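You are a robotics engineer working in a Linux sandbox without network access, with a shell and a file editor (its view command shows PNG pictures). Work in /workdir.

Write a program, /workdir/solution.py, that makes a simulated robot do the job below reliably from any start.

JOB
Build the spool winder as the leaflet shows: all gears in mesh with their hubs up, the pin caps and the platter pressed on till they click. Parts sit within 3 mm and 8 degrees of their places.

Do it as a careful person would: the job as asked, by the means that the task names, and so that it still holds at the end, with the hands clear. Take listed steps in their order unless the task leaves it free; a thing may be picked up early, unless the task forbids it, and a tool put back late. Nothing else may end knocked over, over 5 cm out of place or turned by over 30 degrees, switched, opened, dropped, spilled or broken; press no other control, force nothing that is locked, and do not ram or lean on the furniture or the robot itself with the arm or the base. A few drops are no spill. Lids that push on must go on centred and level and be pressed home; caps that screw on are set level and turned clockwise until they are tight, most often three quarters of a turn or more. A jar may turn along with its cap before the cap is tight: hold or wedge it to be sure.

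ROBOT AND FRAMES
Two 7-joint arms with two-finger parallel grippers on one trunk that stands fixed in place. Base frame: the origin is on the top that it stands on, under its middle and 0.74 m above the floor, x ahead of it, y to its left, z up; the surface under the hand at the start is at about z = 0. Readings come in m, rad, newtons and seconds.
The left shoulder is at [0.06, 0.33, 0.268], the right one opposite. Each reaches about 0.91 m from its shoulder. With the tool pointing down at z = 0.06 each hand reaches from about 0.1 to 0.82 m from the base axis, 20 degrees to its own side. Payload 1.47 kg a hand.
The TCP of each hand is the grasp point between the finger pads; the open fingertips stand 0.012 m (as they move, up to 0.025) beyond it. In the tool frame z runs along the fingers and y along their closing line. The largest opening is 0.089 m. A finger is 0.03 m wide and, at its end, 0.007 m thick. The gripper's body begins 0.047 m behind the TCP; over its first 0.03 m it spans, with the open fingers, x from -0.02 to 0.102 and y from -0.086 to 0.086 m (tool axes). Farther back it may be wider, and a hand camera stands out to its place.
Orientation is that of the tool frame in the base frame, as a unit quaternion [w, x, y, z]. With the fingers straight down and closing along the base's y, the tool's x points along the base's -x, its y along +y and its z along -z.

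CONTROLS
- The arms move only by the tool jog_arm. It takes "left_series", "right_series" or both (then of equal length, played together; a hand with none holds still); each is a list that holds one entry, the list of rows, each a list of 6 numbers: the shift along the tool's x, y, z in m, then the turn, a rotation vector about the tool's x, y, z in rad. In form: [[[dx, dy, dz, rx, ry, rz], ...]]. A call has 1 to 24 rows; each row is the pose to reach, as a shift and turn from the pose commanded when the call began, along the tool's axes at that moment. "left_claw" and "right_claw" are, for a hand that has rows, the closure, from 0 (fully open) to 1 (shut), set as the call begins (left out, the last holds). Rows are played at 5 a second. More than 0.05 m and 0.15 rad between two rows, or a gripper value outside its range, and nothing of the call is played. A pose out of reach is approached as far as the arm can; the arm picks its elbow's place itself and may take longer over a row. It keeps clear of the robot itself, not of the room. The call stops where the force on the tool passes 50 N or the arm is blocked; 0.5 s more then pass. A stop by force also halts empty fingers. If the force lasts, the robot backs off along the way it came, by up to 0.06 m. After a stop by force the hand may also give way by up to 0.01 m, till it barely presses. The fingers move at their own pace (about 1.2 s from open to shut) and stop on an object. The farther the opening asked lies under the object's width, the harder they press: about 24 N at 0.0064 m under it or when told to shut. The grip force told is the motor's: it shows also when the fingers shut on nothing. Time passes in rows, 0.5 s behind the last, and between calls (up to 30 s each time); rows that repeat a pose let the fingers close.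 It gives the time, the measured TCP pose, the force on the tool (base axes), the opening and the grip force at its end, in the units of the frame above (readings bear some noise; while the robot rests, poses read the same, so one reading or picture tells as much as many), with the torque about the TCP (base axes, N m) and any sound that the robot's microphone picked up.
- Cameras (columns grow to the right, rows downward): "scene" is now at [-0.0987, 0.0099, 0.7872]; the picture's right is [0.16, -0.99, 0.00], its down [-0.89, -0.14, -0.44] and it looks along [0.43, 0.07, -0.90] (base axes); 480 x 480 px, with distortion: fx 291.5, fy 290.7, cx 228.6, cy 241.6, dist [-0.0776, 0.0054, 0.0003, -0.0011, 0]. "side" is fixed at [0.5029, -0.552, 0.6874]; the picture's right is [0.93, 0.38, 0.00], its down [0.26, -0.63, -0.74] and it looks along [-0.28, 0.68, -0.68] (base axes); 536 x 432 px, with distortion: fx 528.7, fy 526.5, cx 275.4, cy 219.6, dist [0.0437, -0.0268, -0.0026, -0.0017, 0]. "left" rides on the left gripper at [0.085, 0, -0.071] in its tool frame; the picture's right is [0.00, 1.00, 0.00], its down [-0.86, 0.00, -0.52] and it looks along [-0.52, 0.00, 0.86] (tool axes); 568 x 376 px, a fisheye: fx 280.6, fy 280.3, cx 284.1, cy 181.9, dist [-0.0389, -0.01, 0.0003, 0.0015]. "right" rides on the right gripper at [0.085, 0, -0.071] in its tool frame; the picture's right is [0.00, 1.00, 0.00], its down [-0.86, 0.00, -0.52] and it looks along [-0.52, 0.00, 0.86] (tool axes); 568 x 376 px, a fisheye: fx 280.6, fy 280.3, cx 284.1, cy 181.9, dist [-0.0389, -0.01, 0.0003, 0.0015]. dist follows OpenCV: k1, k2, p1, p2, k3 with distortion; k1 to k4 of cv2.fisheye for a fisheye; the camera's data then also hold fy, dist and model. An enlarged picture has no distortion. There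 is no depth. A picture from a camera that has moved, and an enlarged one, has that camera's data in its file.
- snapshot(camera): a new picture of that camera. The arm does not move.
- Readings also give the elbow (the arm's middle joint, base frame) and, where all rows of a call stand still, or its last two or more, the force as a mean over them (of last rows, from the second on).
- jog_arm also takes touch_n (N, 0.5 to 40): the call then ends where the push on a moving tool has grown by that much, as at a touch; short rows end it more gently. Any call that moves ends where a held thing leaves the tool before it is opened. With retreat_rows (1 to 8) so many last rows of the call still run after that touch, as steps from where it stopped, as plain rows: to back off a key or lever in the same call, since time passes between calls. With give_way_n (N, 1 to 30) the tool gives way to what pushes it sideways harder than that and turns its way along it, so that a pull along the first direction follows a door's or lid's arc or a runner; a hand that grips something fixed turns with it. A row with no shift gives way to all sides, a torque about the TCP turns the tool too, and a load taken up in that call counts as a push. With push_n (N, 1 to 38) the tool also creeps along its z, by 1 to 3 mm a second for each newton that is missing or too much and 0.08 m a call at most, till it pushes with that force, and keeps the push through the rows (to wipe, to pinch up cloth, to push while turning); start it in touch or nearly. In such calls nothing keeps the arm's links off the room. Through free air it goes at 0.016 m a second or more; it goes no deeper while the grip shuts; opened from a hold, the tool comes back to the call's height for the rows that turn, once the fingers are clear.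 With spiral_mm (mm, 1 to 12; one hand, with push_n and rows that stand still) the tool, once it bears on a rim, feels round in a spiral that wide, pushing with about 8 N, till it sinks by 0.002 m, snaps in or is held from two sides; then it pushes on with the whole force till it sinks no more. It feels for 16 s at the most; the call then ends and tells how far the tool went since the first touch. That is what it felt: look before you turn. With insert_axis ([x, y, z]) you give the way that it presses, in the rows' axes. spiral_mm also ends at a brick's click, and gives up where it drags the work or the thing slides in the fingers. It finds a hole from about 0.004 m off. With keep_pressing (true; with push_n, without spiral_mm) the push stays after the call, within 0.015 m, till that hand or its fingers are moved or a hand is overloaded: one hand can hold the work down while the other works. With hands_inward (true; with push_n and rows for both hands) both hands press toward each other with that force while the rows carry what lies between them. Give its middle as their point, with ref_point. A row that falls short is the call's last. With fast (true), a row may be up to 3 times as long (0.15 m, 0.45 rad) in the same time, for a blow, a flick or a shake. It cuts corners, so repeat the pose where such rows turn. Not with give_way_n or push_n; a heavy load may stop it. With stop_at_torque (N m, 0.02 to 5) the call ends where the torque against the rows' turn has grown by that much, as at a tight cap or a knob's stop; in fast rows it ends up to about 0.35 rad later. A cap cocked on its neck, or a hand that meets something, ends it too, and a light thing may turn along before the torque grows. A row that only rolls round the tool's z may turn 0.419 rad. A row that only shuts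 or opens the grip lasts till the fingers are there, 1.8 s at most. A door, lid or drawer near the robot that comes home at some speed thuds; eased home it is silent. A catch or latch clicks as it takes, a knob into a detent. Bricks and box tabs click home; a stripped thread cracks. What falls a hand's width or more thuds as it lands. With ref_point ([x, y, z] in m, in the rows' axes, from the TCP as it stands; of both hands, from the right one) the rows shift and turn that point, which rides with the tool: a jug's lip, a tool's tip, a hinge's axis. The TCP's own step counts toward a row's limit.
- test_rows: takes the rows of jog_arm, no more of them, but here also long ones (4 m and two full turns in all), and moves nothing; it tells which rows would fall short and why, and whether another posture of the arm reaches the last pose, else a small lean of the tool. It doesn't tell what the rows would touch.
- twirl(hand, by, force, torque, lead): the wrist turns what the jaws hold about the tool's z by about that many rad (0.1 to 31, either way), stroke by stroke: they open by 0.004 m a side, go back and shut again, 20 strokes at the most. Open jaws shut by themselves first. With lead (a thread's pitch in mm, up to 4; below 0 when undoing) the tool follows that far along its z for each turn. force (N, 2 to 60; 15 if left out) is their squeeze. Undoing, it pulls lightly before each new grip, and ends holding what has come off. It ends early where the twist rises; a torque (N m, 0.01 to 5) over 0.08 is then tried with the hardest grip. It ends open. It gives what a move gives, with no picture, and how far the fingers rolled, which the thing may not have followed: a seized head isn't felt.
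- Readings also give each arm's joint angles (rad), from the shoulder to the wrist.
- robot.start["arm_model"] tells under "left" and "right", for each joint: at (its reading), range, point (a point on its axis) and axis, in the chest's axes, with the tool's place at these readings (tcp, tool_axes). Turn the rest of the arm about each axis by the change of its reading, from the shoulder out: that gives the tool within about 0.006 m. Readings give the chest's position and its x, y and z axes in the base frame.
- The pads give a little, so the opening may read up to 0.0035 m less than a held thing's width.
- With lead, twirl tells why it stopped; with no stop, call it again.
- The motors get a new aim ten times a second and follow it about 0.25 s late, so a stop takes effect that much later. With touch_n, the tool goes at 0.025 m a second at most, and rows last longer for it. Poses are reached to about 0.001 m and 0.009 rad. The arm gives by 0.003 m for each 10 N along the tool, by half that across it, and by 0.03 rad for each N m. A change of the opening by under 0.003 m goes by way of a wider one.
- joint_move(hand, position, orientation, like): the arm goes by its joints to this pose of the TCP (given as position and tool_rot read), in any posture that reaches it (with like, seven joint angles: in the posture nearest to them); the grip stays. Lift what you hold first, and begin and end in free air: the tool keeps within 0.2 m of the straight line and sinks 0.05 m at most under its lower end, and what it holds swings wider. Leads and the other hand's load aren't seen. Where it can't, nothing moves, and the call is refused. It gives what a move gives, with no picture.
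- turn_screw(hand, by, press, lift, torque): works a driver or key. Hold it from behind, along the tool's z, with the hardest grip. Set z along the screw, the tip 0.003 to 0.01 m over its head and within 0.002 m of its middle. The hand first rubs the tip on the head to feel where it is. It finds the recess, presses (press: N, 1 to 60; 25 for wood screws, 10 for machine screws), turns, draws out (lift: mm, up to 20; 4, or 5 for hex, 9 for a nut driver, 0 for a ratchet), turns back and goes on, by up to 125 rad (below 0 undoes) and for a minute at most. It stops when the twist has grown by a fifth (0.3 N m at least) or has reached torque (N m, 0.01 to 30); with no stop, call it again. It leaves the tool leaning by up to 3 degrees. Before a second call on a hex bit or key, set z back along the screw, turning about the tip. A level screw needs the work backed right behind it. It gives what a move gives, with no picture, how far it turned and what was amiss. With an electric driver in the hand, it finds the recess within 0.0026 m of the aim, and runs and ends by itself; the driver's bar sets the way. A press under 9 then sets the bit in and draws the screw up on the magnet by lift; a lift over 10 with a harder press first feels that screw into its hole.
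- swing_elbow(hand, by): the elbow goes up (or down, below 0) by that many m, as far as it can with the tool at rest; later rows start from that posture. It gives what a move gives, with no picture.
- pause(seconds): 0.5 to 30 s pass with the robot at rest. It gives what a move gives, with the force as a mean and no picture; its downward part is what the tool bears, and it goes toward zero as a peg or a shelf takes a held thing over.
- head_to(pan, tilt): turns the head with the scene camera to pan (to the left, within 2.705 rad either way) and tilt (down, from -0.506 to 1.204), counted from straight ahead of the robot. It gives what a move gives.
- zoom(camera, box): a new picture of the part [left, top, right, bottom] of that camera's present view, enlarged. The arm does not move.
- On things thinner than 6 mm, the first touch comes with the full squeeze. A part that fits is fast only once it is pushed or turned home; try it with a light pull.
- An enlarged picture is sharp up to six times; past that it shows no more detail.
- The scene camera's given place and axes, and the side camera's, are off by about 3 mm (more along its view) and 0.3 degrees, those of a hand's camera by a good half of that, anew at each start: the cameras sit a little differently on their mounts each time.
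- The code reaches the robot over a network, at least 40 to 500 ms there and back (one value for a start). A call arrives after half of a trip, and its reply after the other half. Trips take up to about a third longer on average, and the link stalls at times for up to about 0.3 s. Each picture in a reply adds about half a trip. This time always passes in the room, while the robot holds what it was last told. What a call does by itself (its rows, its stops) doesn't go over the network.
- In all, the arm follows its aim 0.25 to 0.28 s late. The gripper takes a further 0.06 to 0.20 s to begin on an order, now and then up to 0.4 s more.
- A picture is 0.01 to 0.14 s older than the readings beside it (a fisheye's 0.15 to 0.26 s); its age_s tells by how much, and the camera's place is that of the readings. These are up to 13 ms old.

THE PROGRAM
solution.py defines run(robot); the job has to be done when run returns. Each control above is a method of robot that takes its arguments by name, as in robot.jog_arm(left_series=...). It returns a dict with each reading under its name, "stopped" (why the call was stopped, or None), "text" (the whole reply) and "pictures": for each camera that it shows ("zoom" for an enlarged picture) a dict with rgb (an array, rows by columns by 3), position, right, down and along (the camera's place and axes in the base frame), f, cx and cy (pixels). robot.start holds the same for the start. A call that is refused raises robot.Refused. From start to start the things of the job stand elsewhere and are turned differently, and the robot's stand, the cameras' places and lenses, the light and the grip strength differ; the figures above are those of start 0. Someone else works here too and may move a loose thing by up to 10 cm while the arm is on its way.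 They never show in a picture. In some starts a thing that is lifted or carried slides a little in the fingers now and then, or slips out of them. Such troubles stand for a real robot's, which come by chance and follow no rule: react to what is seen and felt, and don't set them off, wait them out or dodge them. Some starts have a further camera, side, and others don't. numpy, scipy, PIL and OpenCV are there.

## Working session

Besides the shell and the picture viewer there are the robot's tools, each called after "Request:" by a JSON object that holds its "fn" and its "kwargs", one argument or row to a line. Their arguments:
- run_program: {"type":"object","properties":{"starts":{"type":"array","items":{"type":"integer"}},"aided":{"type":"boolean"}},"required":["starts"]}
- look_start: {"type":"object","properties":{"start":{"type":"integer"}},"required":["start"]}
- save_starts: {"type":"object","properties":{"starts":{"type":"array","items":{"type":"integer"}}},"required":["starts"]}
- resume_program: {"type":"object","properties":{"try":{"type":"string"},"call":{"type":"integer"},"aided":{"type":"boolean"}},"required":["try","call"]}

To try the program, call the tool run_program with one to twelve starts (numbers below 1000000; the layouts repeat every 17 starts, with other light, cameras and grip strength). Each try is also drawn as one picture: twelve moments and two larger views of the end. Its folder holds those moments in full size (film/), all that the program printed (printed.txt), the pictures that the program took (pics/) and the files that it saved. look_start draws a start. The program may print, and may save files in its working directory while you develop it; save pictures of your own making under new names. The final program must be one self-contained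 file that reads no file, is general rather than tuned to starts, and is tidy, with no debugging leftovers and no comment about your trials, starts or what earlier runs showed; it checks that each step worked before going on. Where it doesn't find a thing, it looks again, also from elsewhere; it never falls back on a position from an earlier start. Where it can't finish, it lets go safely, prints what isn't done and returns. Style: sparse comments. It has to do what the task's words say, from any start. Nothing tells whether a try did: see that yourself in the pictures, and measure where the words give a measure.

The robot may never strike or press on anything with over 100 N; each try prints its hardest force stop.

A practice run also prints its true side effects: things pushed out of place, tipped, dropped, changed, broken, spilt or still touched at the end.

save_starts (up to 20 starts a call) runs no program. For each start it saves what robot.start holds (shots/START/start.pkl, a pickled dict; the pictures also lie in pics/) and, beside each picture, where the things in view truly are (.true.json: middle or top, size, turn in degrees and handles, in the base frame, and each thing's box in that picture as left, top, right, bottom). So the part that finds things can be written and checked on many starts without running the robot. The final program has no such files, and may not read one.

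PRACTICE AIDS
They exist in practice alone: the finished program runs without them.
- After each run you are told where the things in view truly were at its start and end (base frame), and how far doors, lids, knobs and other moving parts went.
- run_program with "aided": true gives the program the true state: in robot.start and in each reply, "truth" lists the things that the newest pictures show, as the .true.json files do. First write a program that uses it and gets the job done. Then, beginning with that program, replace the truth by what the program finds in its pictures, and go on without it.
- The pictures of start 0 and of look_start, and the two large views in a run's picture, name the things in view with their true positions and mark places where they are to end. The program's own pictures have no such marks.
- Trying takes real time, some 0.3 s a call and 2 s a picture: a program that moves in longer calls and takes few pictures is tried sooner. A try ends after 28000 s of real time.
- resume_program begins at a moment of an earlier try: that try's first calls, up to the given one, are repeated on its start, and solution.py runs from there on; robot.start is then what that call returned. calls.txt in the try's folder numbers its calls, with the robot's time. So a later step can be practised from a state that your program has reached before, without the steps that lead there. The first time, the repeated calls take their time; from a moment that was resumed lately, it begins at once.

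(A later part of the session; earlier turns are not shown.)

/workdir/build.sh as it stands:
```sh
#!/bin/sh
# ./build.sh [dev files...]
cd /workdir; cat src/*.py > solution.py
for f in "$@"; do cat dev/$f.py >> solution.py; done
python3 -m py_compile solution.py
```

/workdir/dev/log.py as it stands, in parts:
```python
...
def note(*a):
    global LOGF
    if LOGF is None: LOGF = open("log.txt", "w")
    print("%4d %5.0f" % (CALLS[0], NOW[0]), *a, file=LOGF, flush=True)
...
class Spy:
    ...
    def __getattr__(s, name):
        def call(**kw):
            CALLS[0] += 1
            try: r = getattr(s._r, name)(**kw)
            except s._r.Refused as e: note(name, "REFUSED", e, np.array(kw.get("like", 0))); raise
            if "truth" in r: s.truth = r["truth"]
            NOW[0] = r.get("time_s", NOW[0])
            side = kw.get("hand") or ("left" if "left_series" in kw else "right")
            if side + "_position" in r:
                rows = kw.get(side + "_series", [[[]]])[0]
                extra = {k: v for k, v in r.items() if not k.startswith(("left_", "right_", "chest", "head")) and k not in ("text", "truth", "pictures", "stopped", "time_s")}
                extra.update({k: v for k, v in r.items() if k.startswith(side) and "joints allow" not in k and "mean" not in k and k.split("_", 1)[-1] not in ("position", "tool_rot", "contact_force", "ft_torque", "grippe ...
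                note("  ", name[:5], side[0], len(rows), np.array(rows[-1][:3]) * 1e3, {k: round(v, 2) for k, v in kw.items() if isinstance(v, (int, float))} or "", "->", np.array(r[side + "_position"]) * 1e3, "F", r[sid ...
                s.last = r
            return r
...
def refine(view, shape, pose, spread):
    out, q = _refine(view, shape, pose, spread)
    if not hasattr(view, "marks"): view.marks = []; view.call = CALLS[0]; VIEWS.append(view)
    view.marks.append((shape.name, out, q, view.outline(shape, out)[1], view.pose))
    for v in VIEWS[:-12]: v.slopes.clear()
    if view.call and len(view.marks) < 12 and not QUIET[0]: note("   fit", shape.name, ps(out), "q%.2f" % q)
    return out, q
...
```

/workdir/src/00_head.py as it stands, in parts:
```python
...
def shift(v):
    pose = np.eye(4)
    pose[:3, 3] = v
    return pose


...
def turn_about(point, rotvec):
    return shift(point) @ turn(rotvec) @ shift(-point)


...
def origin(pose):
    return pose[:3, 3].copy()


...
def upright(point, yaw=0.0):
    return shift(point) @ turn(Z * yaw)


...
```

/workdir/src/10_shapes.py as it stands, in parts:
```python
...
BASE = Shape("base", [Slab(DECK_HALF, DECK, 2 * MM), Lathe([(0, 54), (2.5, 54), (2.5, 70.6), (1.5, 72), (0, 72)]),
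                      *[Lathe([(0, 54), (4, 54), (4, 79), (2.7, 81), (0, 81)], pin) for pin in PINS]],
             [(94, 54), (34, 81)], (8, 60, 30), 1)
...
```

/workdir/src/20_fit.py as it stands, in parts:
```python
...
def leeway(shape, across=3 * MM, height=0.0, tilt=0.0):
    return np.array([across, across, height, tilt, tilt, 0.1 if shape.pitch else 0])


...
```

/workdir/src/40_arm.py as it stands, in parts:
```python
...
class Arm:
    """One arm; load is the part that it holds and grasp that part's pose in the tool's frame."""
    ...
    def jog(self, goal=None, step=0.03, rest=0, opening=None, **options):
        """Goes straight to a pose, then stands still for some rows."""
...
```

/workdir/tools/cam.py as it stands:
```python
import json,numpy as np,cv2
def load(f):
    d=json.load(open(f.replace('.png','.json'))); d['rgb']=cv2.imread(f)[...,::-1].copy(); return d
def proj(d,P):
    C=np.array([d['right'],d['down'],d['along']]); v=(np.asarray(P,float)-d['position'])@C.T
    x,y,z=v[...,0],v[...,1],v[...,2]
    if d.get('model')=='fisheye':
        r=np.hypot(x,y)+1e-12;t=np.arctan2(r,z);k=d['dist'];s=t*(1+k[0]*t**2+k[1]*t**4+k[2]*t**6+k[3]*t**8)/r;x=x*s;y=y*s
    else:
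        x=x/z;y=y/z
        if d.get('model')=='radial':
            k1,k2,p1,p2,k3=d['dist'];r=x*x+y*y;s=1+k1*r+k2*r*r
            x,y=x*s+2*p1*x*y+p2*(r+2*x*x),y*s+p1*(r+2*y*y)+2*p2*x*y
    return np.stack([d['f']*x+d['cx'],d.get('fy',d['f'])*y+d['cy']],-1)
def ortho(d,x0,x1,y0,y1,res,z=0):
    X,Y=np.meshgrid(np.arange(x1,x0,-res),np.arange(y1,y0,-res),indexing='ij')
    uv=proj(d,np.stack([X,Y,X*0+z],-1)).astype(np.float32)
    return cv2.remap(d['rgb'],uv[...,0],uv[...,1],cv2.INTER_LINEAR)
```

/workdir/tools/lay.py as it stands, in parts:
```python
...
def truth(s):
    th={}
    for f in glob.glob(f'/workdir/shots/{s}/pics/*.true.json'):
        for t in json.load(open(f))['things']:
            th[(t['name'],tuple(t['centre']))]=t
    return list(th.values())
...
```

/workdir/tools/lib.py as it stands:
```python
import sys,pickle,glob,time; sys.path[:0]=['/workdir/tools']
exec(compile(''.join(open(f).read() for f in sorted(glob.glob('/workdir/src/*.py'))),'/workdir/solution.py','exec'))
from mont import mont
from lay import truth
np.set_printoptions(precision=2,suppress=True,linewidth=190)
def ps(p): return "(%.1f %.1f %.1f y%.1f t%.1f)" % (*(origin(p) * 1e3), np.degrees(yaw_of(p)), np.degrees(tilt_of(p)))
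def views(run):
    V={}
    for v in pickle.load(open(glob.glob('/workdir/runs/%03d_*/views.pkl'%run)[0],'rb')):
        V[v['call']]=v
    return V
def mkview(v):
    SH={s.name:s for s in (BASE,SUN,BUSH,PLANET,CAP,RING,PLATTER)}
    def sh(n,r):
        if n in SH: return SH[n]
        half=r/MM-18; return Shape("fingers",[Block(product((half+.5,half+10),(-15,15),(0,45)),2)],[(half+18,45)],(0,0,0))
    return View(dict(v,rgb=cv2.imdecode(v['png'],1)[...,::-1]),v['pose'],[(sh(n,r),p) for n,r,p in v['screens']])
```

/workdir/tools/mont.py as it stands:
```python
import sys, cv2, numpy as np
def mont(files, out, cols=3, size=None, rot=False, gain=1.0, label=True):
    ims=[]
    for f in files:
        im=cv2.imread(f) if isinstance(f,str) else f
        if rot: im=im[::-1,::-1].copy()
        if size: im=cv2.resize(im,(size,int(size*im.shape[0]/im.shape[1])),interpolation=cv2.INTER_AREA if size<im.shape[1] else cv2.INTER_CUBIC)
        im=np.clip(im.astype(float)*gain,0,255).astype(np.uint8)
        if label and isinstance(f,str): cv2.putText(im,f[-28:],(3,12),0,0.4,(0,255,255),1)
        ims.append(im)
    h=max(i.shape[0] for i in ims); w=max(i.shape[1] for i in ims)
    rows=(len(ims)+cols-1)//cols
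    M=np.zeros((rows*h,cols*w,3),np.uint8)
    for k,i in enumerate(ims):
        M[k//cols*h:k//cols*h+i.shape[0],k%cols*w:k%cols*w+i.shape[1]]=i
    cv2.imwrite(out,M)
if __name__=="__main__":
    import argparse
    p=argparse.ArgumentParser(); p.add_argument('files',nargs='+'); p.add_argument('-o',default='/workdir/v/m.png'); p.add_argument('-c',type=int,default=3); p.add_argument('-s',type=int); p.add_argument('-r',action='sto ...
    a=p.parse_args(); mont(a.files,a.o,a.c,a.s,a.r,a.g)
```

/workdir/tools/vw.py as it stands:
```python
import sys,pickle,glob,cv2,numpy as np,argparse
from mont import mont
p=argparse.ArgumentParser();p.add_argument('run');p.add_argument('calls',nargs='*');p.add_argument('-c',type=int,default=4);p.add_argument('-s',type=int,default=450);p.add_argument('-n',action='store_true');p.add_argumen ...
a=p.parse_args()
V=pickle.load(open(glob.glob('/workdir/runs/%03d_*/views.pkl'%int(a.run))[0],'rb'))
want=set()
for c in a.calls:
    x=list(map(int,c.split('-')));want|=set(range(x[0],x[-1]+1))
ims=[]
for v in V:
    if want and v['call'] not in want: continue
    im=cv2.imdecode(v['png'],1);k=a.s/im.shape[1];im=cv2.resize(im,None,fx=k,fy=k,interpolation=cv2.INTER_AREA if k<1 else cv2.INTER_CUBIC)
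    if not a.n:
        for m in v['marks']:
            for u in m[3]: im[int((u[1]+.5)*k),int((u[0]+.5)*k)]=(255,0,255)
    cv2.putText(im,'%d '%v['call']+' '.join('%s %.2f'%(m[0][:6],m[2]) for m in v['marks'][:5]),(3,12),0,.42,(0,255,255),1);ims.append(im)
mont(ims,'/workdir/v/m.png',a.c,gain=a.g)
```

```bash
cd /workdir; sed -i 's/if not k.startswith(("left_", "right_", "chest", "head"))/if "joints allow" not in k and not k.startswith(("left_", "right_", "chest", "head"))/' dev/log.py; awk '/===== pin cap/{n++} n>=1' runs/016_start9/log.txt | grep -E "=====|touch_n': 6|push_n|short|seated|click|TRUE (pin|ring|spool)|miss" | sed -E 's/\{"(left|right) joints allow[^]]*\]//; s/q \[[^]]*\]//' | cut -c1-330 | awk '!/TRUE pin/' 
```

```text
  40   213 ===== pin cap
  52   236   miss (-0.5 -0.3 -13.6 y-0.1 t0.1)
  53   239    jog_a l 9 [ 0.    0.02 17.  ] {'touch_n': 6} -> [339.5 121.7 101.8] F [-1.4, 0.3, 0.6] w 0.018 27.8  stopped in row 9 (left hand): the force on the tool changed by as much as was asked; the commanded pose now lies on the row's line, as far along as the tool got , 'stopped in row 9 (left hand)': "the force on the to
  53   239   short (-0.7 -0.1 -0.0 y-0.1 t0.1)
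  54   241    jog_a l 8 [0. 0. 0.] {'push_n': 10} -> [339.3 121.7 100.3] F [-2.9, 6.3, 9.6] w 0.0177 28.3   , 'heard': 'snap'}
  54   241   short (-0.6 0.1 1.5 y-0.1 t0.1)
  55   244    jog_a l 8 [0. 0. 0.] {'push_n': 20} -> [339.3 121.6  99.8] F [-9.0, 8.0, 20.0] w 0.0177 28.4   }
  55   244   short (-0.5 -0.0 2.0 y-0.1 t0.2)
  56   246    jog_a l 8 [0. 0. 0.] {'push_n': 30} -> [339.5 121.9  98.1] F [-11.9, 10.1, 30.4] w 0.0177 28.1   }
  56   246   short (-0.9 0.1 3.7 y0.0 t0.1)
  57   248    jog_a l 8 [0. 0. 0.] {'push_n': 38} -> [339.6 121.8  97.9] F [-14.6, 13.2, 38.7] w 0.0177 27.8   }
  57   248   short (-0.9 -0.1 3.9 y0.0 t0.1)
  62   255   seated (14.9 26.1 75.7 y-150.0 t0.0)
  62   255 ===== pin cap
  74   277   miss (0.5 1.1 -13.4 y0.2 t0.1)
  75   280    jog_a r 9 [-0.05  0.   17.  ] {'touch_n': 6} -> [384.2 138.1 102.3] F [-0.5, -1.8, 1.5] w 0.0177 28.1  stopped in row 9 (right hand): the force on the tool changed by as much as was asked; the commanded pose now lies on the row's line, as far along as the tool got , 'stopped in row 9 (right hand)': "the force on th
  75   280   short (-0.2 0.2 -1.3 y0.2 t0.1)
  76   281    jog_a r 3 [ 0.17 -0.19  5.25] {'touch_n': 6} -> [384.2 138.2 102.2] F [-0.3, -1.8, 2.3] w 0.0177 27.7  stopped in row 3 (right hand): the force on the tool changed by as much as was asked; the commanded pose now lies on the row's line, as far along as the tool got , 'stopped in row 3 (right hand)': "the force on th
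  76   281   short (-0.2 0.3 -1.2 y-0.2 t0.1)
  77   284    jog_a r 8 [0. 0. 0.] {'push_n': 10} -> [384.3 138.  101.2] F [-1.9, -5.7, 8.7] w 0.0177 27.8   , 'heard': 'snap'}
  77   284   short (-0.3 0.1 -0.2 y-0.1 t0.3)
  78   286    jog_a r 8 [0. 0. 0.] {'push_n': 20} -> [385.  138.1  98.7] F [-3.0, -10.2, 18.7] w 0.0177 28.0   }
  78   286   short (-1.0 0.3 2.3 y-0.0 t0.3)
  79   289    jog_a r 8 [0. 0. 0.] {'push_n': 30} -> [385.2 138.1  98. ] F [-5.8, -16.1, 29.5] w 0.0177 27.5   }
  79   289   short (-1.2 0.3 3.0 y-0.0 t0.4)
  80   291    jog_a r 8 [0. 0. 0.] {'push_n': 38} -> [385.3 138.2  97.9] F [-10.6, -20.8, 37.4] w 0.0177 27.7   }
  80   291   short (-1.3 0.4 3.1 y-0.1 t0.3)
  85   298   seated (-30.0 -0.1 75.3 y-74.9 t0.0)
  85   298 ===== pin cap
  96   315   miss (0.2 -1.6 -12.0 y-0.1 t0.1)
  97   318    jog_a r 9 [-0.01  0.   17.  ] {'touch_n': 6} -> [345.3 172.8 102.7] F [0.3, 0.1, -0.1] w 0.0182 27.7  stopped in row 8 (right hand): the force on the tool changed by as much as was asked; the commanded pose now lies on the row's line, as far along as the tool got , 'stopped in row 8 (right hand)': "the force on the
  97   318   short (-0.1 1.0 -1.4 y-0.1 t0.1)
  98   319    jog_a r 3 [ 0.13 -1.    5.36] {'touch_n': 6} -> [344.9 172.9 102.7] F [-0.1, 0.4, 0.3] w 0.0182 27.7  stopped in row 3 (right hand): the force on the tool changed by as much as was asked; the commanded pose now lies on the row's line, as far along as the tool got , 'stopped in row 3 (right hand)': "the force on the
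  98   319   short (0.1 0.7 -1.4 y-0.1 t0.1)
  99   322    jog_a r 8 [0. 0. 0.] {'push_n': 10} -> [345.  172.6 101.2] F [-1.7, -5.6, 11.4] w 0.0182 27.9   , 'heard': 'snap'}
  99   322   short (-0.2 0.6 0.1 y-0.1 t0.4)
 100   324    jog_a r 8 [0. 0. 0.] {'push_n': 20} -> [344.5 173.7  98. ] F [-5.9, -9.7, 19.6] w 0.0175 27.9   }
 100   324   short (1.0 0.7 3.3 y-0.3 t0.2)
 101   327    jog_a r 8 [0. 0. 0.] {'push_n': 30} -> [344.4 173.8  97.8] F [-6.7, -12.4, 29.5] w 0.0175 27.8   }
 101   327   short (1.2 0.6 3.5 y-0.1 t0.3)
 102   329    jog_a r 8 [0. 0. 0.] {'push_n': 38} -> [344.4 174.   97.7] F [-9.3, -17.0, 37.5] w 0.0175 27.9   }
 102   329   short (1.3 0.7 3.6 y-0.2 t0.3)
 107   336   seated (14.9 -26.1 76.1 y120.2 t0.0)
 107   336 ===== ring gear
 129   377   miss (-1.1 0.6 -38.5 y0.1 t0.2)
 130   382    jog_a l 22 [-0.22  0.33 42.  ] {'touch_n': 6} -> [377.9  97.5  97.3] F [0.5, -0.7, 0.0] w 0.0071 28.0   }
 130   382   short (-0.6 -0.6 0.9 y0.1 t0.1)
 131   382    TRUE ring gear [0.358, 0.143, 0.071] -135.0 0 [0.054, 0.088]
 134   387    TRUE ring gear [0.358, 0.143, 0.071] -135.0 0 [0.054, 0.088]
 134   387   seated (-0.3 0.1 54.1 y-37.1 t0.0)
 134   387 ===== platter
 145   406   miss (-1.7 -0.3 -11.7 y-0.0 t0.2)
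 146   408    jog_a l 8 [-0.06 -0.01 16.  ] {'touch_n': 6} -> [357.3 141.3 126.5] F [0.2, 0.9, -0.1] w 0.0497 27.8  stopped in row 6 (left hand): the force on the tool changed by as much as was asked; the commanded pose now lies on the row's line, as far along as the tool got , 'stopped in row 6 (left hand)': "the force on the t
 146   408   short (0.2 -0.6 -4.3 y0.1 t0.1)
 147   410    jog_a l 5 [-0.23  0.55  8.34] {'touch_n': 6} -> [357.5 141.8 126.1] F [0.8, 0.3, -0.9] w 0.0497 27.7  stopped in row 5 (left hand): the force on the tool changed by as much as was asked; the commanded pose now lies on the row's line, as far along as the tool got , 'stopped in row 5 (left hand)': "the force on the t
 147   410   short (-0.3 -0.4 -3.9 y0.1 t0.1)
 148   412    jog_a l 8 [0. 0. 0.] {'push_n': 10} -> [358.2 141.2 125. ] F [-2.3, 2.5, 10.1] w 0.0497 27.3   }
 148   412   short (-0.3 -1.3 -2.8 y0.1 t0.4)
 149   415    jog_a l 8 [0. 0. 0.] {'push_n': 20} -> [358.8 141.2 124.8] F [-7.9, 5.8, 18.7] w 0.0497 27.8   }
 149   415   short (-0.7 -1.8 -2.6 y0.2 t0.5)
 150   417    jog_a l 8 [0. 0. 0.] {'push_n': 30} -> [359.3 140.9 119.8] F [-9.1, 9.0, 28.2] w 0.0497 27.3   }
 150   417   short (-0.8 -2.4 2.4 y0.1 t0.5)
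 151   420    jog_a l 8 [0. 0. 0.] {'push_n': 38} -> [359.7 140.9 119.5] F [-12.9, 12.4, 35.8] w 0.0497 27.3   }
 151   420   short (-1.0 -2.7 2.7 y-0.0 t0.9)
 152   420    TRUE spool platter [0.359, 0.14, 0.11] 111.0 4 [0.08, 0.139]
 156   426    TRUE spool platter [0.358, 0.142, 0.107] 110.0 0 [0.083, 0.131]
 156   426   seated (-0.0 0.0 82.2 y-122.9 t0.0)
 157   426    TRUE ring gear [0.358, 0.141, 0.071] -135.0 0 [0.054, 0.088]
 157   426    TRUE spool platter [0.358, 0.142, 0.107] 110.0 0 [0.083, 0.131]
```

```bash
cd /workdir && grep -A3 -E "^ *(144|152|156)" runs/016_start9/log.txt | grep fit; cd tools; python3 vw.py 16 134-157 -c 3 -s 568 -n -g 1.6; ls ../v ../runs/002_start0/pics ../runs/003_start3/pics | tr '\n' ' ' | sed 's/[0-9a-z_]*\.json//g'
```

```text
 144   402    fit platter (1.3 -0.6 40.2 y-179.4 t179.8) q0.50
 144   402    fit platter (1.6 -0.7 39.3 y-179.1 t179.8) q0.44
 152   420    fit platter (-0.8 -2.2 38.9 y-176.9 t178.6) q0.27
 152   420    fit platter (-1.3 -1.5 40.1 y-177.5 t179.8) q0.24
 156   426    fit base (357.4 143.7 -0.1 y171.0 t0.0) q0.90
 156   426    fit base (357.4 143.6 0.0 y171.0 t0.0) q0.90
 156   426    fit platter (357.4 143.6 82.2 y48.1 t0.0) q0.16
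../runs/002_start0/pics:  000_left.png  000_right.png  000_scene.png  000_side.png  001_zoom.png  002_zoom.png  003_zoom.png  004_zoom.png  005_zoom.png  006_zoom.png  007_zoom.png  008_zoom.png  009_zoom.png  011_zoom.png  012_zoom.png  013_zoom.png  014_zoom.png  015_zoom.png  016_zoom.png  ../runs/003_start3/pics:  000_left.png  000_right.png  000_scene.png  000_side.png  ../v: a.png b.png cal5.pkl m.png 
```

View /workdir/v/m.png

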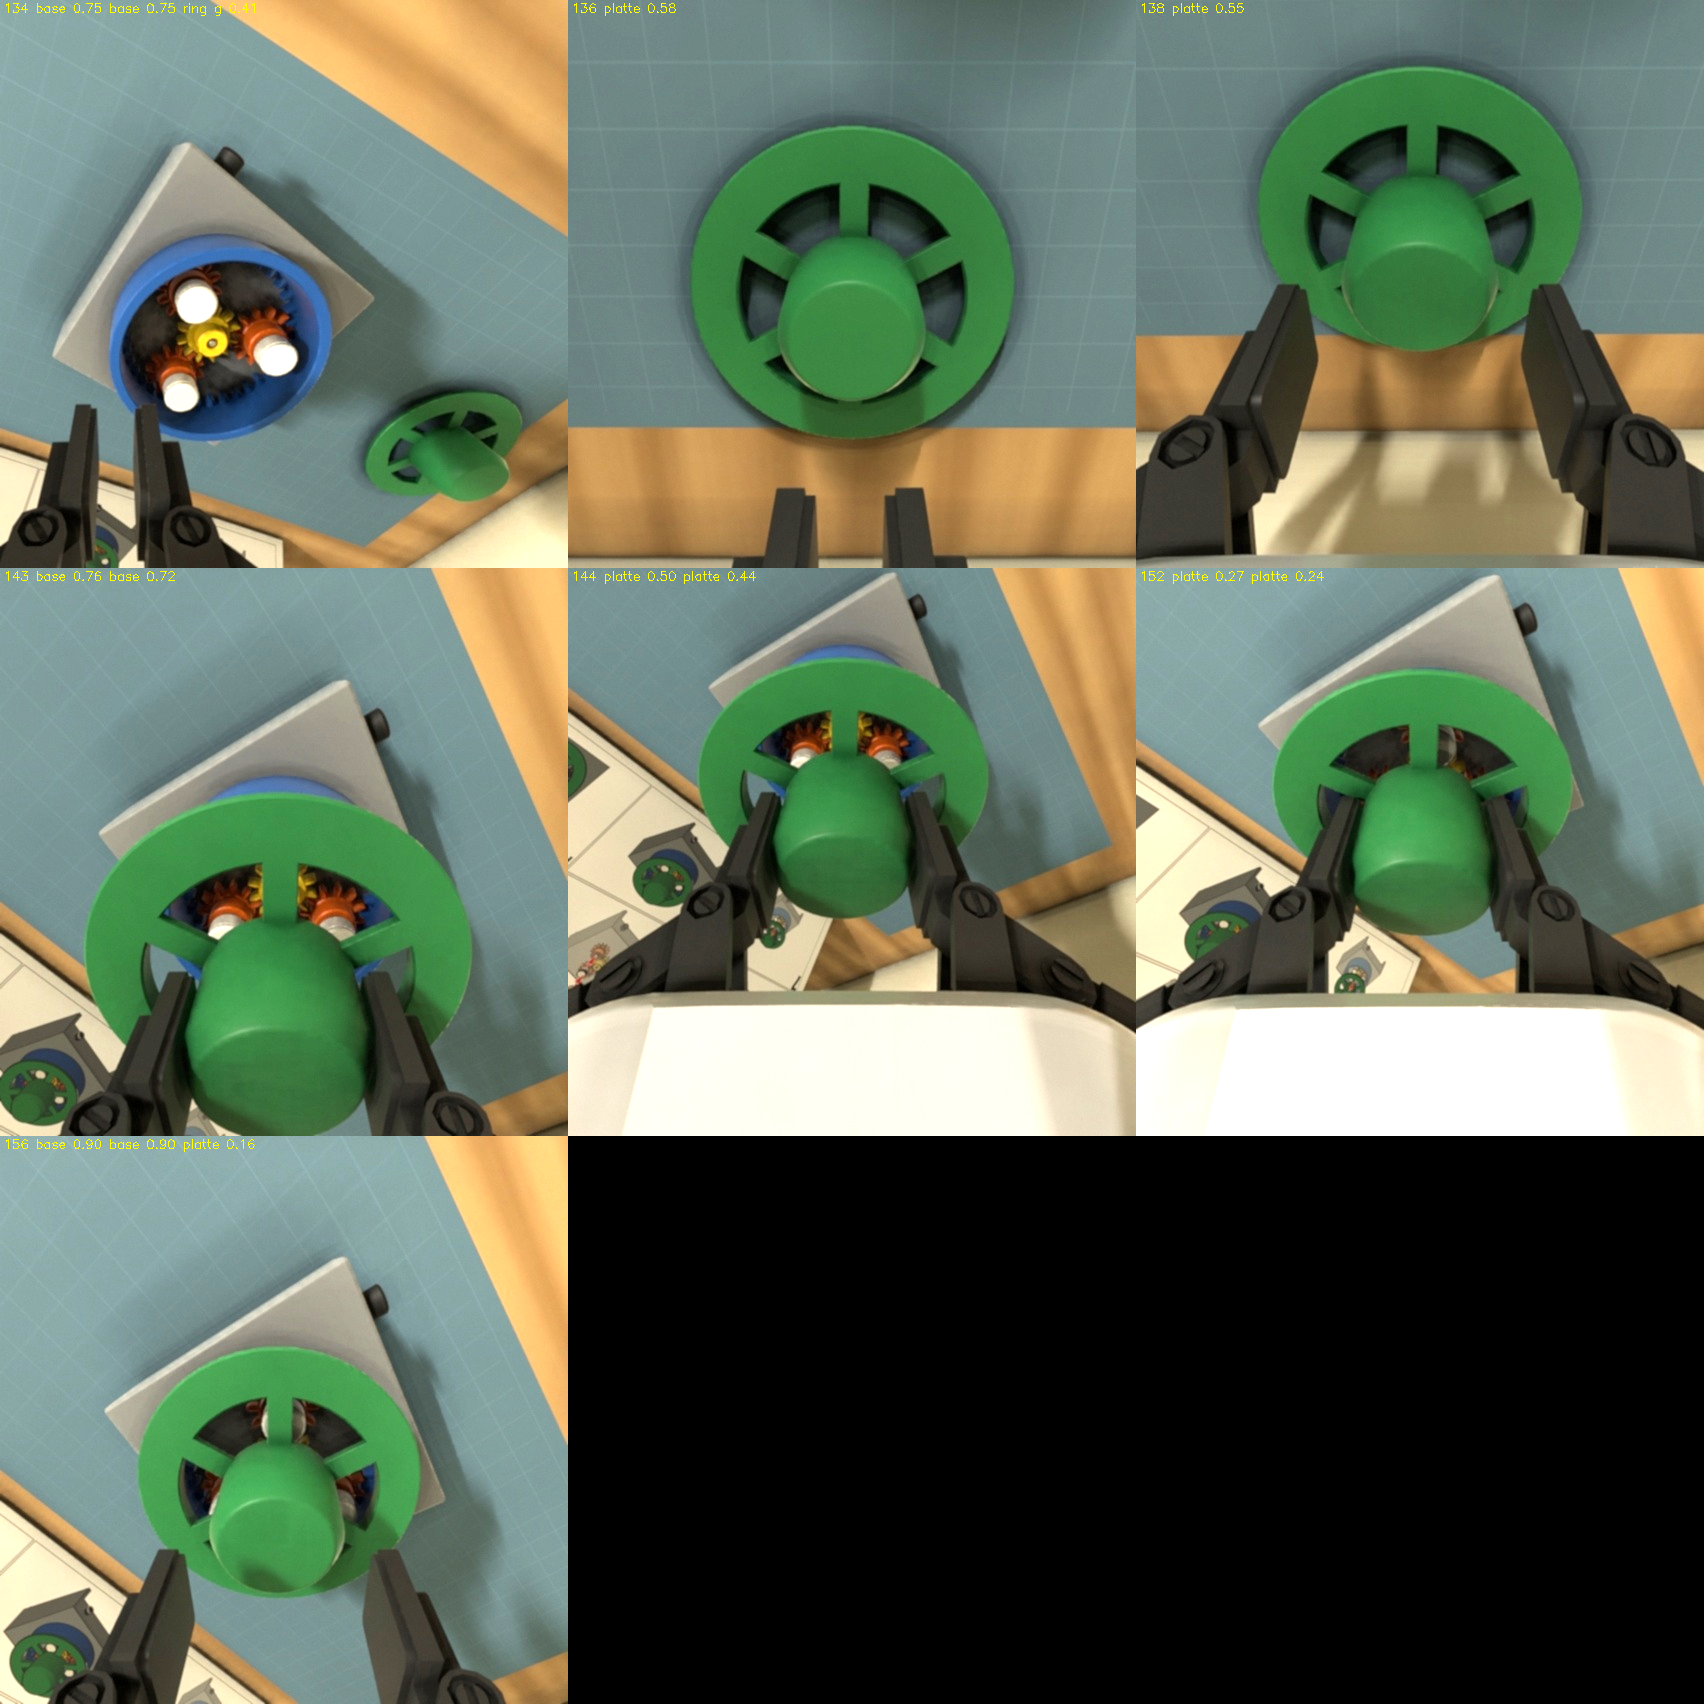

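```bash
cd /workdir && python3 tools/mont.py runs/002_start0/pics/00[1-4]_zoom.png runs/002_start0/pics/006_zoom.png -c 3 -s 600 -r -g 1.5
```

```text
(no output)
```

View /workdir/v/m.png

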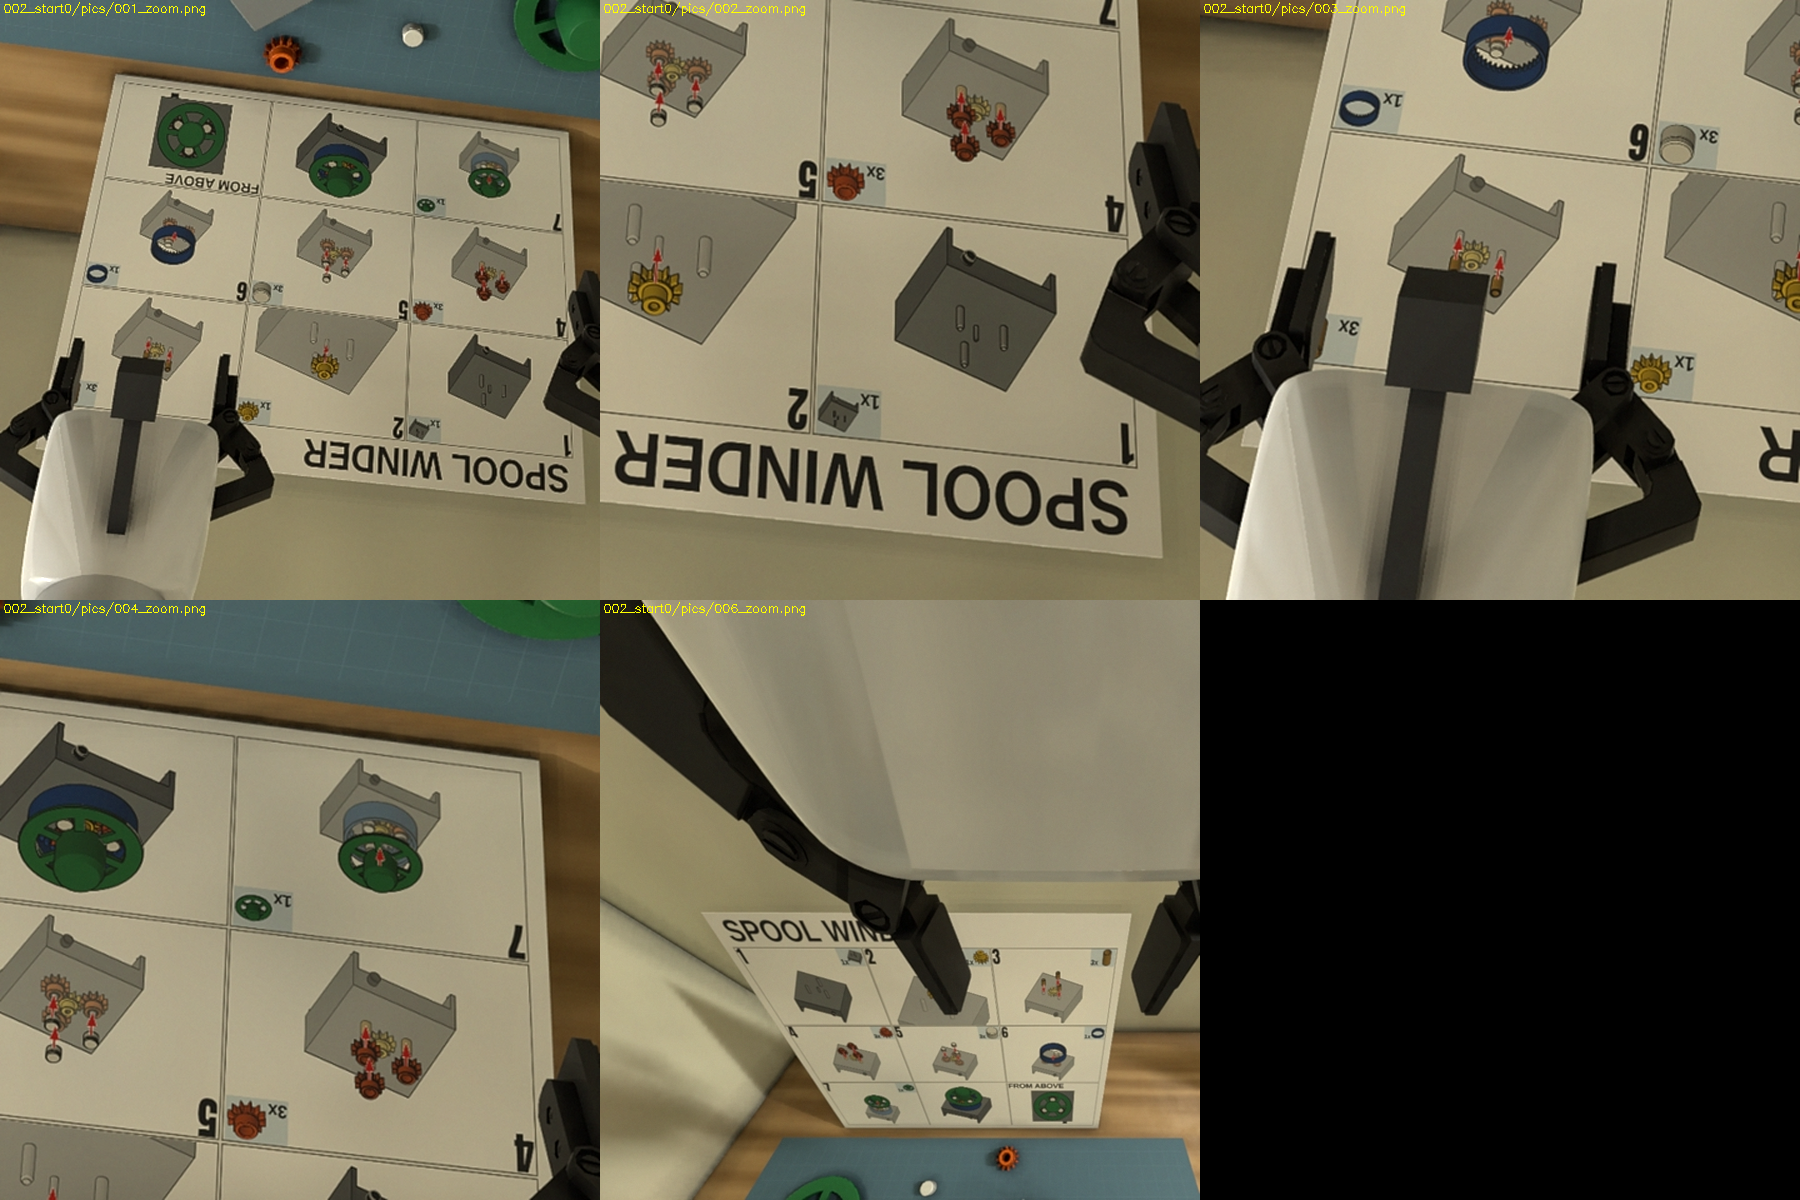

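```bash
cd /workdir && tail -16 runs/016_start9/calls.txt | tr '\n' ';'; cat > dev/t.py <<'E'

def main(robot):
    L = Arm(robot, "left")
    def tell():
        for t in robot.truth or []:
            if t["name"] in ("ring gear", "spool platter"): note("   TRUE", t["name"], t["centre"], t["yaw"], t["tilt"], t["foot_top_z"])
    def look():
        v = L.camera.look(np.array([.357, .143, .09]), .09); refine(v, BASE, upright([.357, .143, 0], np.radians(171)), leeway(BASE)); tell()
    L.jog(turn_about(origin(L.pose), Z * np.radians(32)) @ L.pose, rest=1)
    L.jog(shift(-Z * .02) @ L.aim, step=.002, touch_n=4); look()
    L.jog(opening=.06); L.jog(shift(Z * .04) @ L.aim, step=.01); look()
    L.jog(opening=.01)
    L.jog(shift(-Z * .025) @ L.aim, step=.002, touch_n=3)
    for f in (6, 10, 15, 20, 25, 30, 38):
        L.jog(rest=7, push_n=f, give_way_n=2)
        if "heard" in robot.last: break
    look(); L.jog(shift(Z * .03) @ L.aim); look()
E
./build.sh log t
```

```text
222 402.2 s joint_move;223 402.5 s zoom;224 403.2 s zoom;225 405.9 s jog_arm;226 408.0 s jog_arm;227 409.7 s jog_arm;228 412.2 s jog_arm;229 414.6 s jog_arm;230 417.1 s jog_arm;231 419.6 s jog_arm;232 419.9 s zoom;233 422.8 s jog_arm;234 424.6 s jog_arm;235 426.1 s jog_arm;236 426.4 s zoom;237 427.2 s snapshot;
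```

```bash
cd /workdir && ls runs && tail -20 solution.py
```

```text
002_start0
003_start3
004_start11
005_start11
006_start11
007_start9
008_start9
009_start9
010_start9
011_start9
012_start9
013_start9
014_start9
015_start9
016_start9
    try: (globals().get("main") or _run)(Spy(robot))
    except Exception: traceback.print_exc(); note(traceback.format_exc())
    finally: dump(); print("calls", CALLS[0], "time", NOW[0], "cpu %.0f" % time.process_time())

def main(robot):
    L = Arm(robot, "left")
    def tell():
        for t in robot.truth or []:
            if t["name"] in ("ring gear", "spool platter"): note("   TRUE", t["name"], t["centre"], t["yaw"], t["tilt"], t["foot_top_z"])
    def look():
        v = L.camera.look(np.array([.357, .143, .09]), .09); refine(v, BASE, upright([.357, .143, 0], np.radians(171)), leeway(BASE)); tell()
    L.jog(turn_about(origin(L.pose), Z * np.radians(32)) @ L.pose, rest=1)
    L.jog(shift(-Z * .02) @ L.aim, step=.002, touch_n=4); look()
    L.jog(opening=.06); L.jog(shift(Z * .04) @ L.aim, step=.01); look()
    L.jog(opening=.01)
    L.jog(shift(-Z * .025) @ L.aim, step=.002, touch_n=3)
    for f in (6, 10, 15, 20, 25, 30, 38):
        L.jog(rest=7, push_n=f, give_way_n=2)
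        if "heard" in robot.last: break
    look(); L.jog(shift(Z * .03) @ L.aim); look()
```

Request:
{"fn": "resume_program", "kwargs": {
  "try": "016_start9",
  "call": 225,
  "aided": true
}}

```text
start 9: the program ran to its end; ended at 442 s after 22 calls; force stops 0; side effects: none; picture: runs/017_start9/film.png
truly, at the start (base frame, m): winder base middle [0.351, 0.144, 0.041], turned -100.0 degrees; sun gear middle [0.329, 0.286, 0.01], turned 77.0 degrees; bronze bush middle [0.504, 0.136, 0.01], turned 106.0 degrees; planet gear middle [0.347, -0.103, 0.01], turned -34.0 degrees; bronze bush middle [0.311, 0.006, 0.01], turned 67.0 degrees; planet gear middle [0.143, 0.201, 0.01], turned 45.0 degrees; bronze bush middle [0.428, -0.105, 0.01], turned 71.0 degrees; planet gear middle [0.27, -0.135, 0.01], turned 18.0 degrees; ring gear middle [0.21, 0.382, 0.017], turned -68.0 degrees; pin cap middle [0.232, 0.043, 0.006], turned 99.0 degrees; pin cap middle [0.255, -0.043, 0.006], turned -173.0 degrees; pin cap middle [0.169, 0.116, 0.006], turned 84.0 degrees; spool platter middle [0.384, 0.41, 0.024], turned 149.0 degrees; spool winder leaflet middle [0.646, 0.161, 0.133], turned -91.0 degrees; radio module middle [0.403, -0.282, 0.019], turned -96.0 degrees
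truly, at the end (base frame, m): winder base middle [0.351, 0.144, 0.041], turned -99.0 degrees; sun gear middle [0.356, 0.143, 0.064], turned -25.0 degrees; planet gear middle [0.337, 0.121, 0.064], turned 104.0 degrees; planet gear middle [0.143, 0.199, 0.01], turned 45.0 degrees; bronze bush middle [0.346, 0.172, 0.064], turned 37.0 degrees; planet gear middle [0.385, 0.138, 0.064], turned -6.0 degrees; ring gear middle [0.354, 0.145, 0.071], turned -135.0 degrees; pin cap middle [0.386, 0.138, 0.081], turned -150.0 degrees; pin cap middle [0.337, 0.12, 0.081], turned 110.0 degrees; pin cap middle [0.346, 0.172, 0.081], turned 11.0 degrees; spool platter middle [0.354, 0.145, 0.106], turned 144.0 degrees; spool winder leaflet middle [0.646, 0.161, 0.133], turned -91.0 degrees
calls 22 time 441.1 cpu 1
```

```bash
cd /workdir; cat > tools/lg.sh <<'E'
#!/bin/sh
# lg.sh RUN  -> compact log
cat /workdir/runs/$(printf %03d $1)_*/log.txt | sed -E "s/ q \[[^]]*\]//; s/stopped in row ([0-9]+) \([a-z]+ hand\): the force on the tool changed[^{]*\{'stopped[^\"]*\"[^\"]*\"/TOUCH{/; s/ +/ /g" | cut -c1-${2:-220}
E
chmod +x tools/lg.sh; tools/lg.sh 17
```

```text
 5 411 jog_a l 7 [0. 0. 0.] -> [357.2 141.6 133.9] F [0.0, -1.3, -0.7] w 0.0495 26.8 
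 6 413 jog_a l 10 [-0.16 -0.03 20. ] {'touch_n': 4} -> [356.7 141.3 127.5] F [-0.6, 0.3, 1.0] w 0.0495 25.9 TOUCH{}
 7 413 fit base (358.1 143.3 0.0 y169.9 t0.0) q0.11
 7 413 TRUE ring gear [0.358, 0.142, 0.071] -135.0 0 [0.054, 0.088]
 7 413 TRUE spool platter [0.357, 0.14, 0.112] 145.0 1 [0.087, 0.137]
 8 415 jog_a l 1 [0. 0. 0.] {'left_claw': 0.33} -> [356.7 141.3 127.4] F [0.4, -0.6, 0.5] w 0.0597 0.1 
 9 417 jog_a l 5 [ 0.23 -0.01 -40. ] -> [358.2 140.8 168. ] F [0.6, -0.5, -0.7] w 0.0597 0.1 
 10 417 fit base (357.0 142.5 0.0 y170.7 t0.0) q0.08
 10 417 TRUE ring gear [0.358, 0.142, 0.071] -135.0 0 [0.054, 0.088]
 10 417 TRUE spool platter [0.358, 0.143, 0.107] 144.0 0 [0.083, 0.131]
 11 420 jog_a l 1 [0. 0. 0.] {'left_claw': 0.89} -> [358.2 140.8 168.9] F [-0.6, 0.0, 1.0] w 0.0099 0.1 
 12 422 jog_a l 13 [-0.14 0.01 25. ] {'touch_n': 3} -> [356.9 141.9 156. ] F [-0.2, -0.7, -0.5] w 0.0099 0.0 stopped in row 9 (left hand): the force on the tool changed by as much as was asked; the commanded pose now lie
 13 425 jog_a l 8 [0. 0. 0.] {'push_n': 6, 'give_way_n': 2} -> [357.5 141.6 155.2] F [-0.4, 0.9, 7.0] w 0.0103 0.5 
 14 427 jog_a l 8 [0. 0. 0.] {'push_n': 10, 'give_way_n': 2} -> [357.6 141.5 155.1] F [-1.0, 1.6, 9.0] w 0.0103 0.7 
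 15 430 jog_a l 8 [0. 0. 0.] {'push_n': 15, 'give_way_n': 2} -> [357.9 141.3 155.1] F [-1.1, -0.6, 13.6] w 0.0103 1.1 
 16 432 jog_a l 8 [0. 0. 0.] {'push_n': 20, 'give_way_n': 2} -> [357.9 141.3 155.1] F [-2.3, -0.5, 21.5] w 0.0103 1.5 
 17 435 jog_a l 8 [0. 0. 0.] {'push_n': 25, 'give_way_n': 2} -> [358. 141.3 155.1] F [-2.2, -0.8, 24.7] w 0.0103 0.6 
 18 437 jog_a l 8 [0. 0. 0.] {'push_n': 30, 'give_way_n': 2} -> [358. 141.3 155. ] F [-2.1, 0.0, 31.7] w 0.0103 0.7 
 19 440 jog_a l 8 [0. 0. 0.] {'push_n': 38, 'give_way_n': 2} -> [358. 141.3 155. ] F [-1.0, 0.7, 38.8] w 0.0103 0.9 
 20 440 fit base (356.2 141.7 0.0 y171.6 t0.0) q0.09
 20 440 TRUE ring gear [0.358, 0.142, 0.071] -135.0 0 [0.054, 0.088]
 20 440 TRUE spool platter [0.358, 0.142, 0.106] 144.0 0 [0.082, 0.13]
 21 441 jog_a l 1 [ -0. -0.08 -30. ] -> [351.8 148.4 161.3] F [-0.4, 0.5, -0.6] w 0.0101 0.0 
 22 441 fit base (357.6 141.7 0.0 y170.6 t0.0) q0.09
 22 441 TRUE ring gear [0.354, 0.145, 0.071] -135.0 0 [0.054, 0.088]
 22 441 TRUE spool platter [0.354, 0.145, 0.106] 144.0 0 [0.082, 0.13]
```

```bash
cd /workdir && grep -c heard runs/017_start9/log.txt; grep -E "^ +12 " runs/017_start9/log.txt | cut -c300-900; grep -n heard runs/016_start9/log.txt | cut -c1-40;  cd tools; python3 vw.py 17 -c 4 -s 450 -n -g 1.6
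```

```text
1
g as the tool got {'heard': 'snap', 'stopped in row 9 (left hand)': "the force on the tool changed by as much as was asked; the commanded pose now lies on the row's line, as far along as the tool got"}
108:  54   241    jog_a l 8 [0. 0. 0.] {
121:  59   251    jog_a l 1 [0. 0. 0.] {
155:  77   284    jog_a r 8 [0. 0. 0.] {
203:  99   322    jog_a r 8 [0. 0. 0.] {
218: 104   332    jog_a r 1 [0. 0. 0.] {
```

```bash
cd /workdir && grep -E "^ +(59|104) " runs/016_start9/log.txt | cut -c1-330
cat > /tmp/a.py <<'E'
import sys; sys.path[:0]=['/workdir/tools']
from lib import *
from cam import load,proj
import os
ims=[]
for s in range(17):
    for t in truth(s):
        if t['centre'][0]<.135 and abs(t['centre'][1])<.16: print(s,t['name'],t['centre'])
    f=f'/workdir/shots/{s}/pics/000_side.png'
    if not os.path.exists(f): continue
    d=load(f); u=proj(d,[.04,0,.07])
    if not(30<u[0]<d['rgb'].shape[1]-20 and 20<u[1]<d['rgb'].shape[0]-20): continue
    k=4; im=cv2.warpAffine(d['rgb'][...,::-1],np.array([[k,0,220-k*u[0]],[0,k,220-k*u[1]]]),(440,440),flags=cv2.INTER_CUBIC); im=(255*(im/255.)**.6).astype(np.uint8)
    C=np.array(list(product((0,.085),(-.03,.03),(.08,.11))))
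    for a in C:
        for b in C:
            if (a!=b).sum()==1: cv2.line(im,*[tuple(((proj(d,p)-u)*k+220).astype(int)) for p in (a,b)],(255,0,255),1)
    cv2.putText(im,str(s),(3,14),0,.5,(0,255,255),1); ims.append(im)
mont(ims,'/workdir/v/m.png',4)
E
python3 /tmp/a.py
```

```text
  59   251    jog_a l 1 [0. 0. 0.] {'left_claw': 0.74} -> [339.8 121.5  98.8] F [0.0, -0.1, 0.1] w 0.0224 0.0 q [ 0.6 -0.2 -0.   2.7  0.   0.7 -1.7]  {"left joints allow a turn about the tool's z of": [1.396, -4.887], 'heard': 'pop'}
 104   332    jog_a r 1 [0. 0. 0.] {'right_claw': 0.74} -> [344.1 174.1  98.7] F [0.0, 0.2, -0.4] w 0.0225 0.1 q [ 1.   0.5  0.1  1.8 -0.   0.9 -1. ]  {"right joints allow a turn about the tool's z of": [4.538, -2.618], 'heard': 'pop'}
0 bronze bush [0.118, 0.001, 0.01]
0 pin cap [0.129, -0.043, 0.006]
1 planet gear [0.112, 0.121, 0.01]
6 bronze bush [0.06, 0.072, 0.01]
7 planet gear [0.084, -0.01, 0.01]
7 pin cap [0.094, 0.153, 0.006]
8 sun gear [0.064, 0.144, 0.01]
10 bronze bush [0.116, 0.026, 0.01]
11 bronze bush [0.112, 0.059, 0.01]
13 planet gear [0.033, 0.13, 0.01]
14 sun gear [0.098, 0.008, 0.01]
16 planet gear [0.127, -0.031, 0.01]
```

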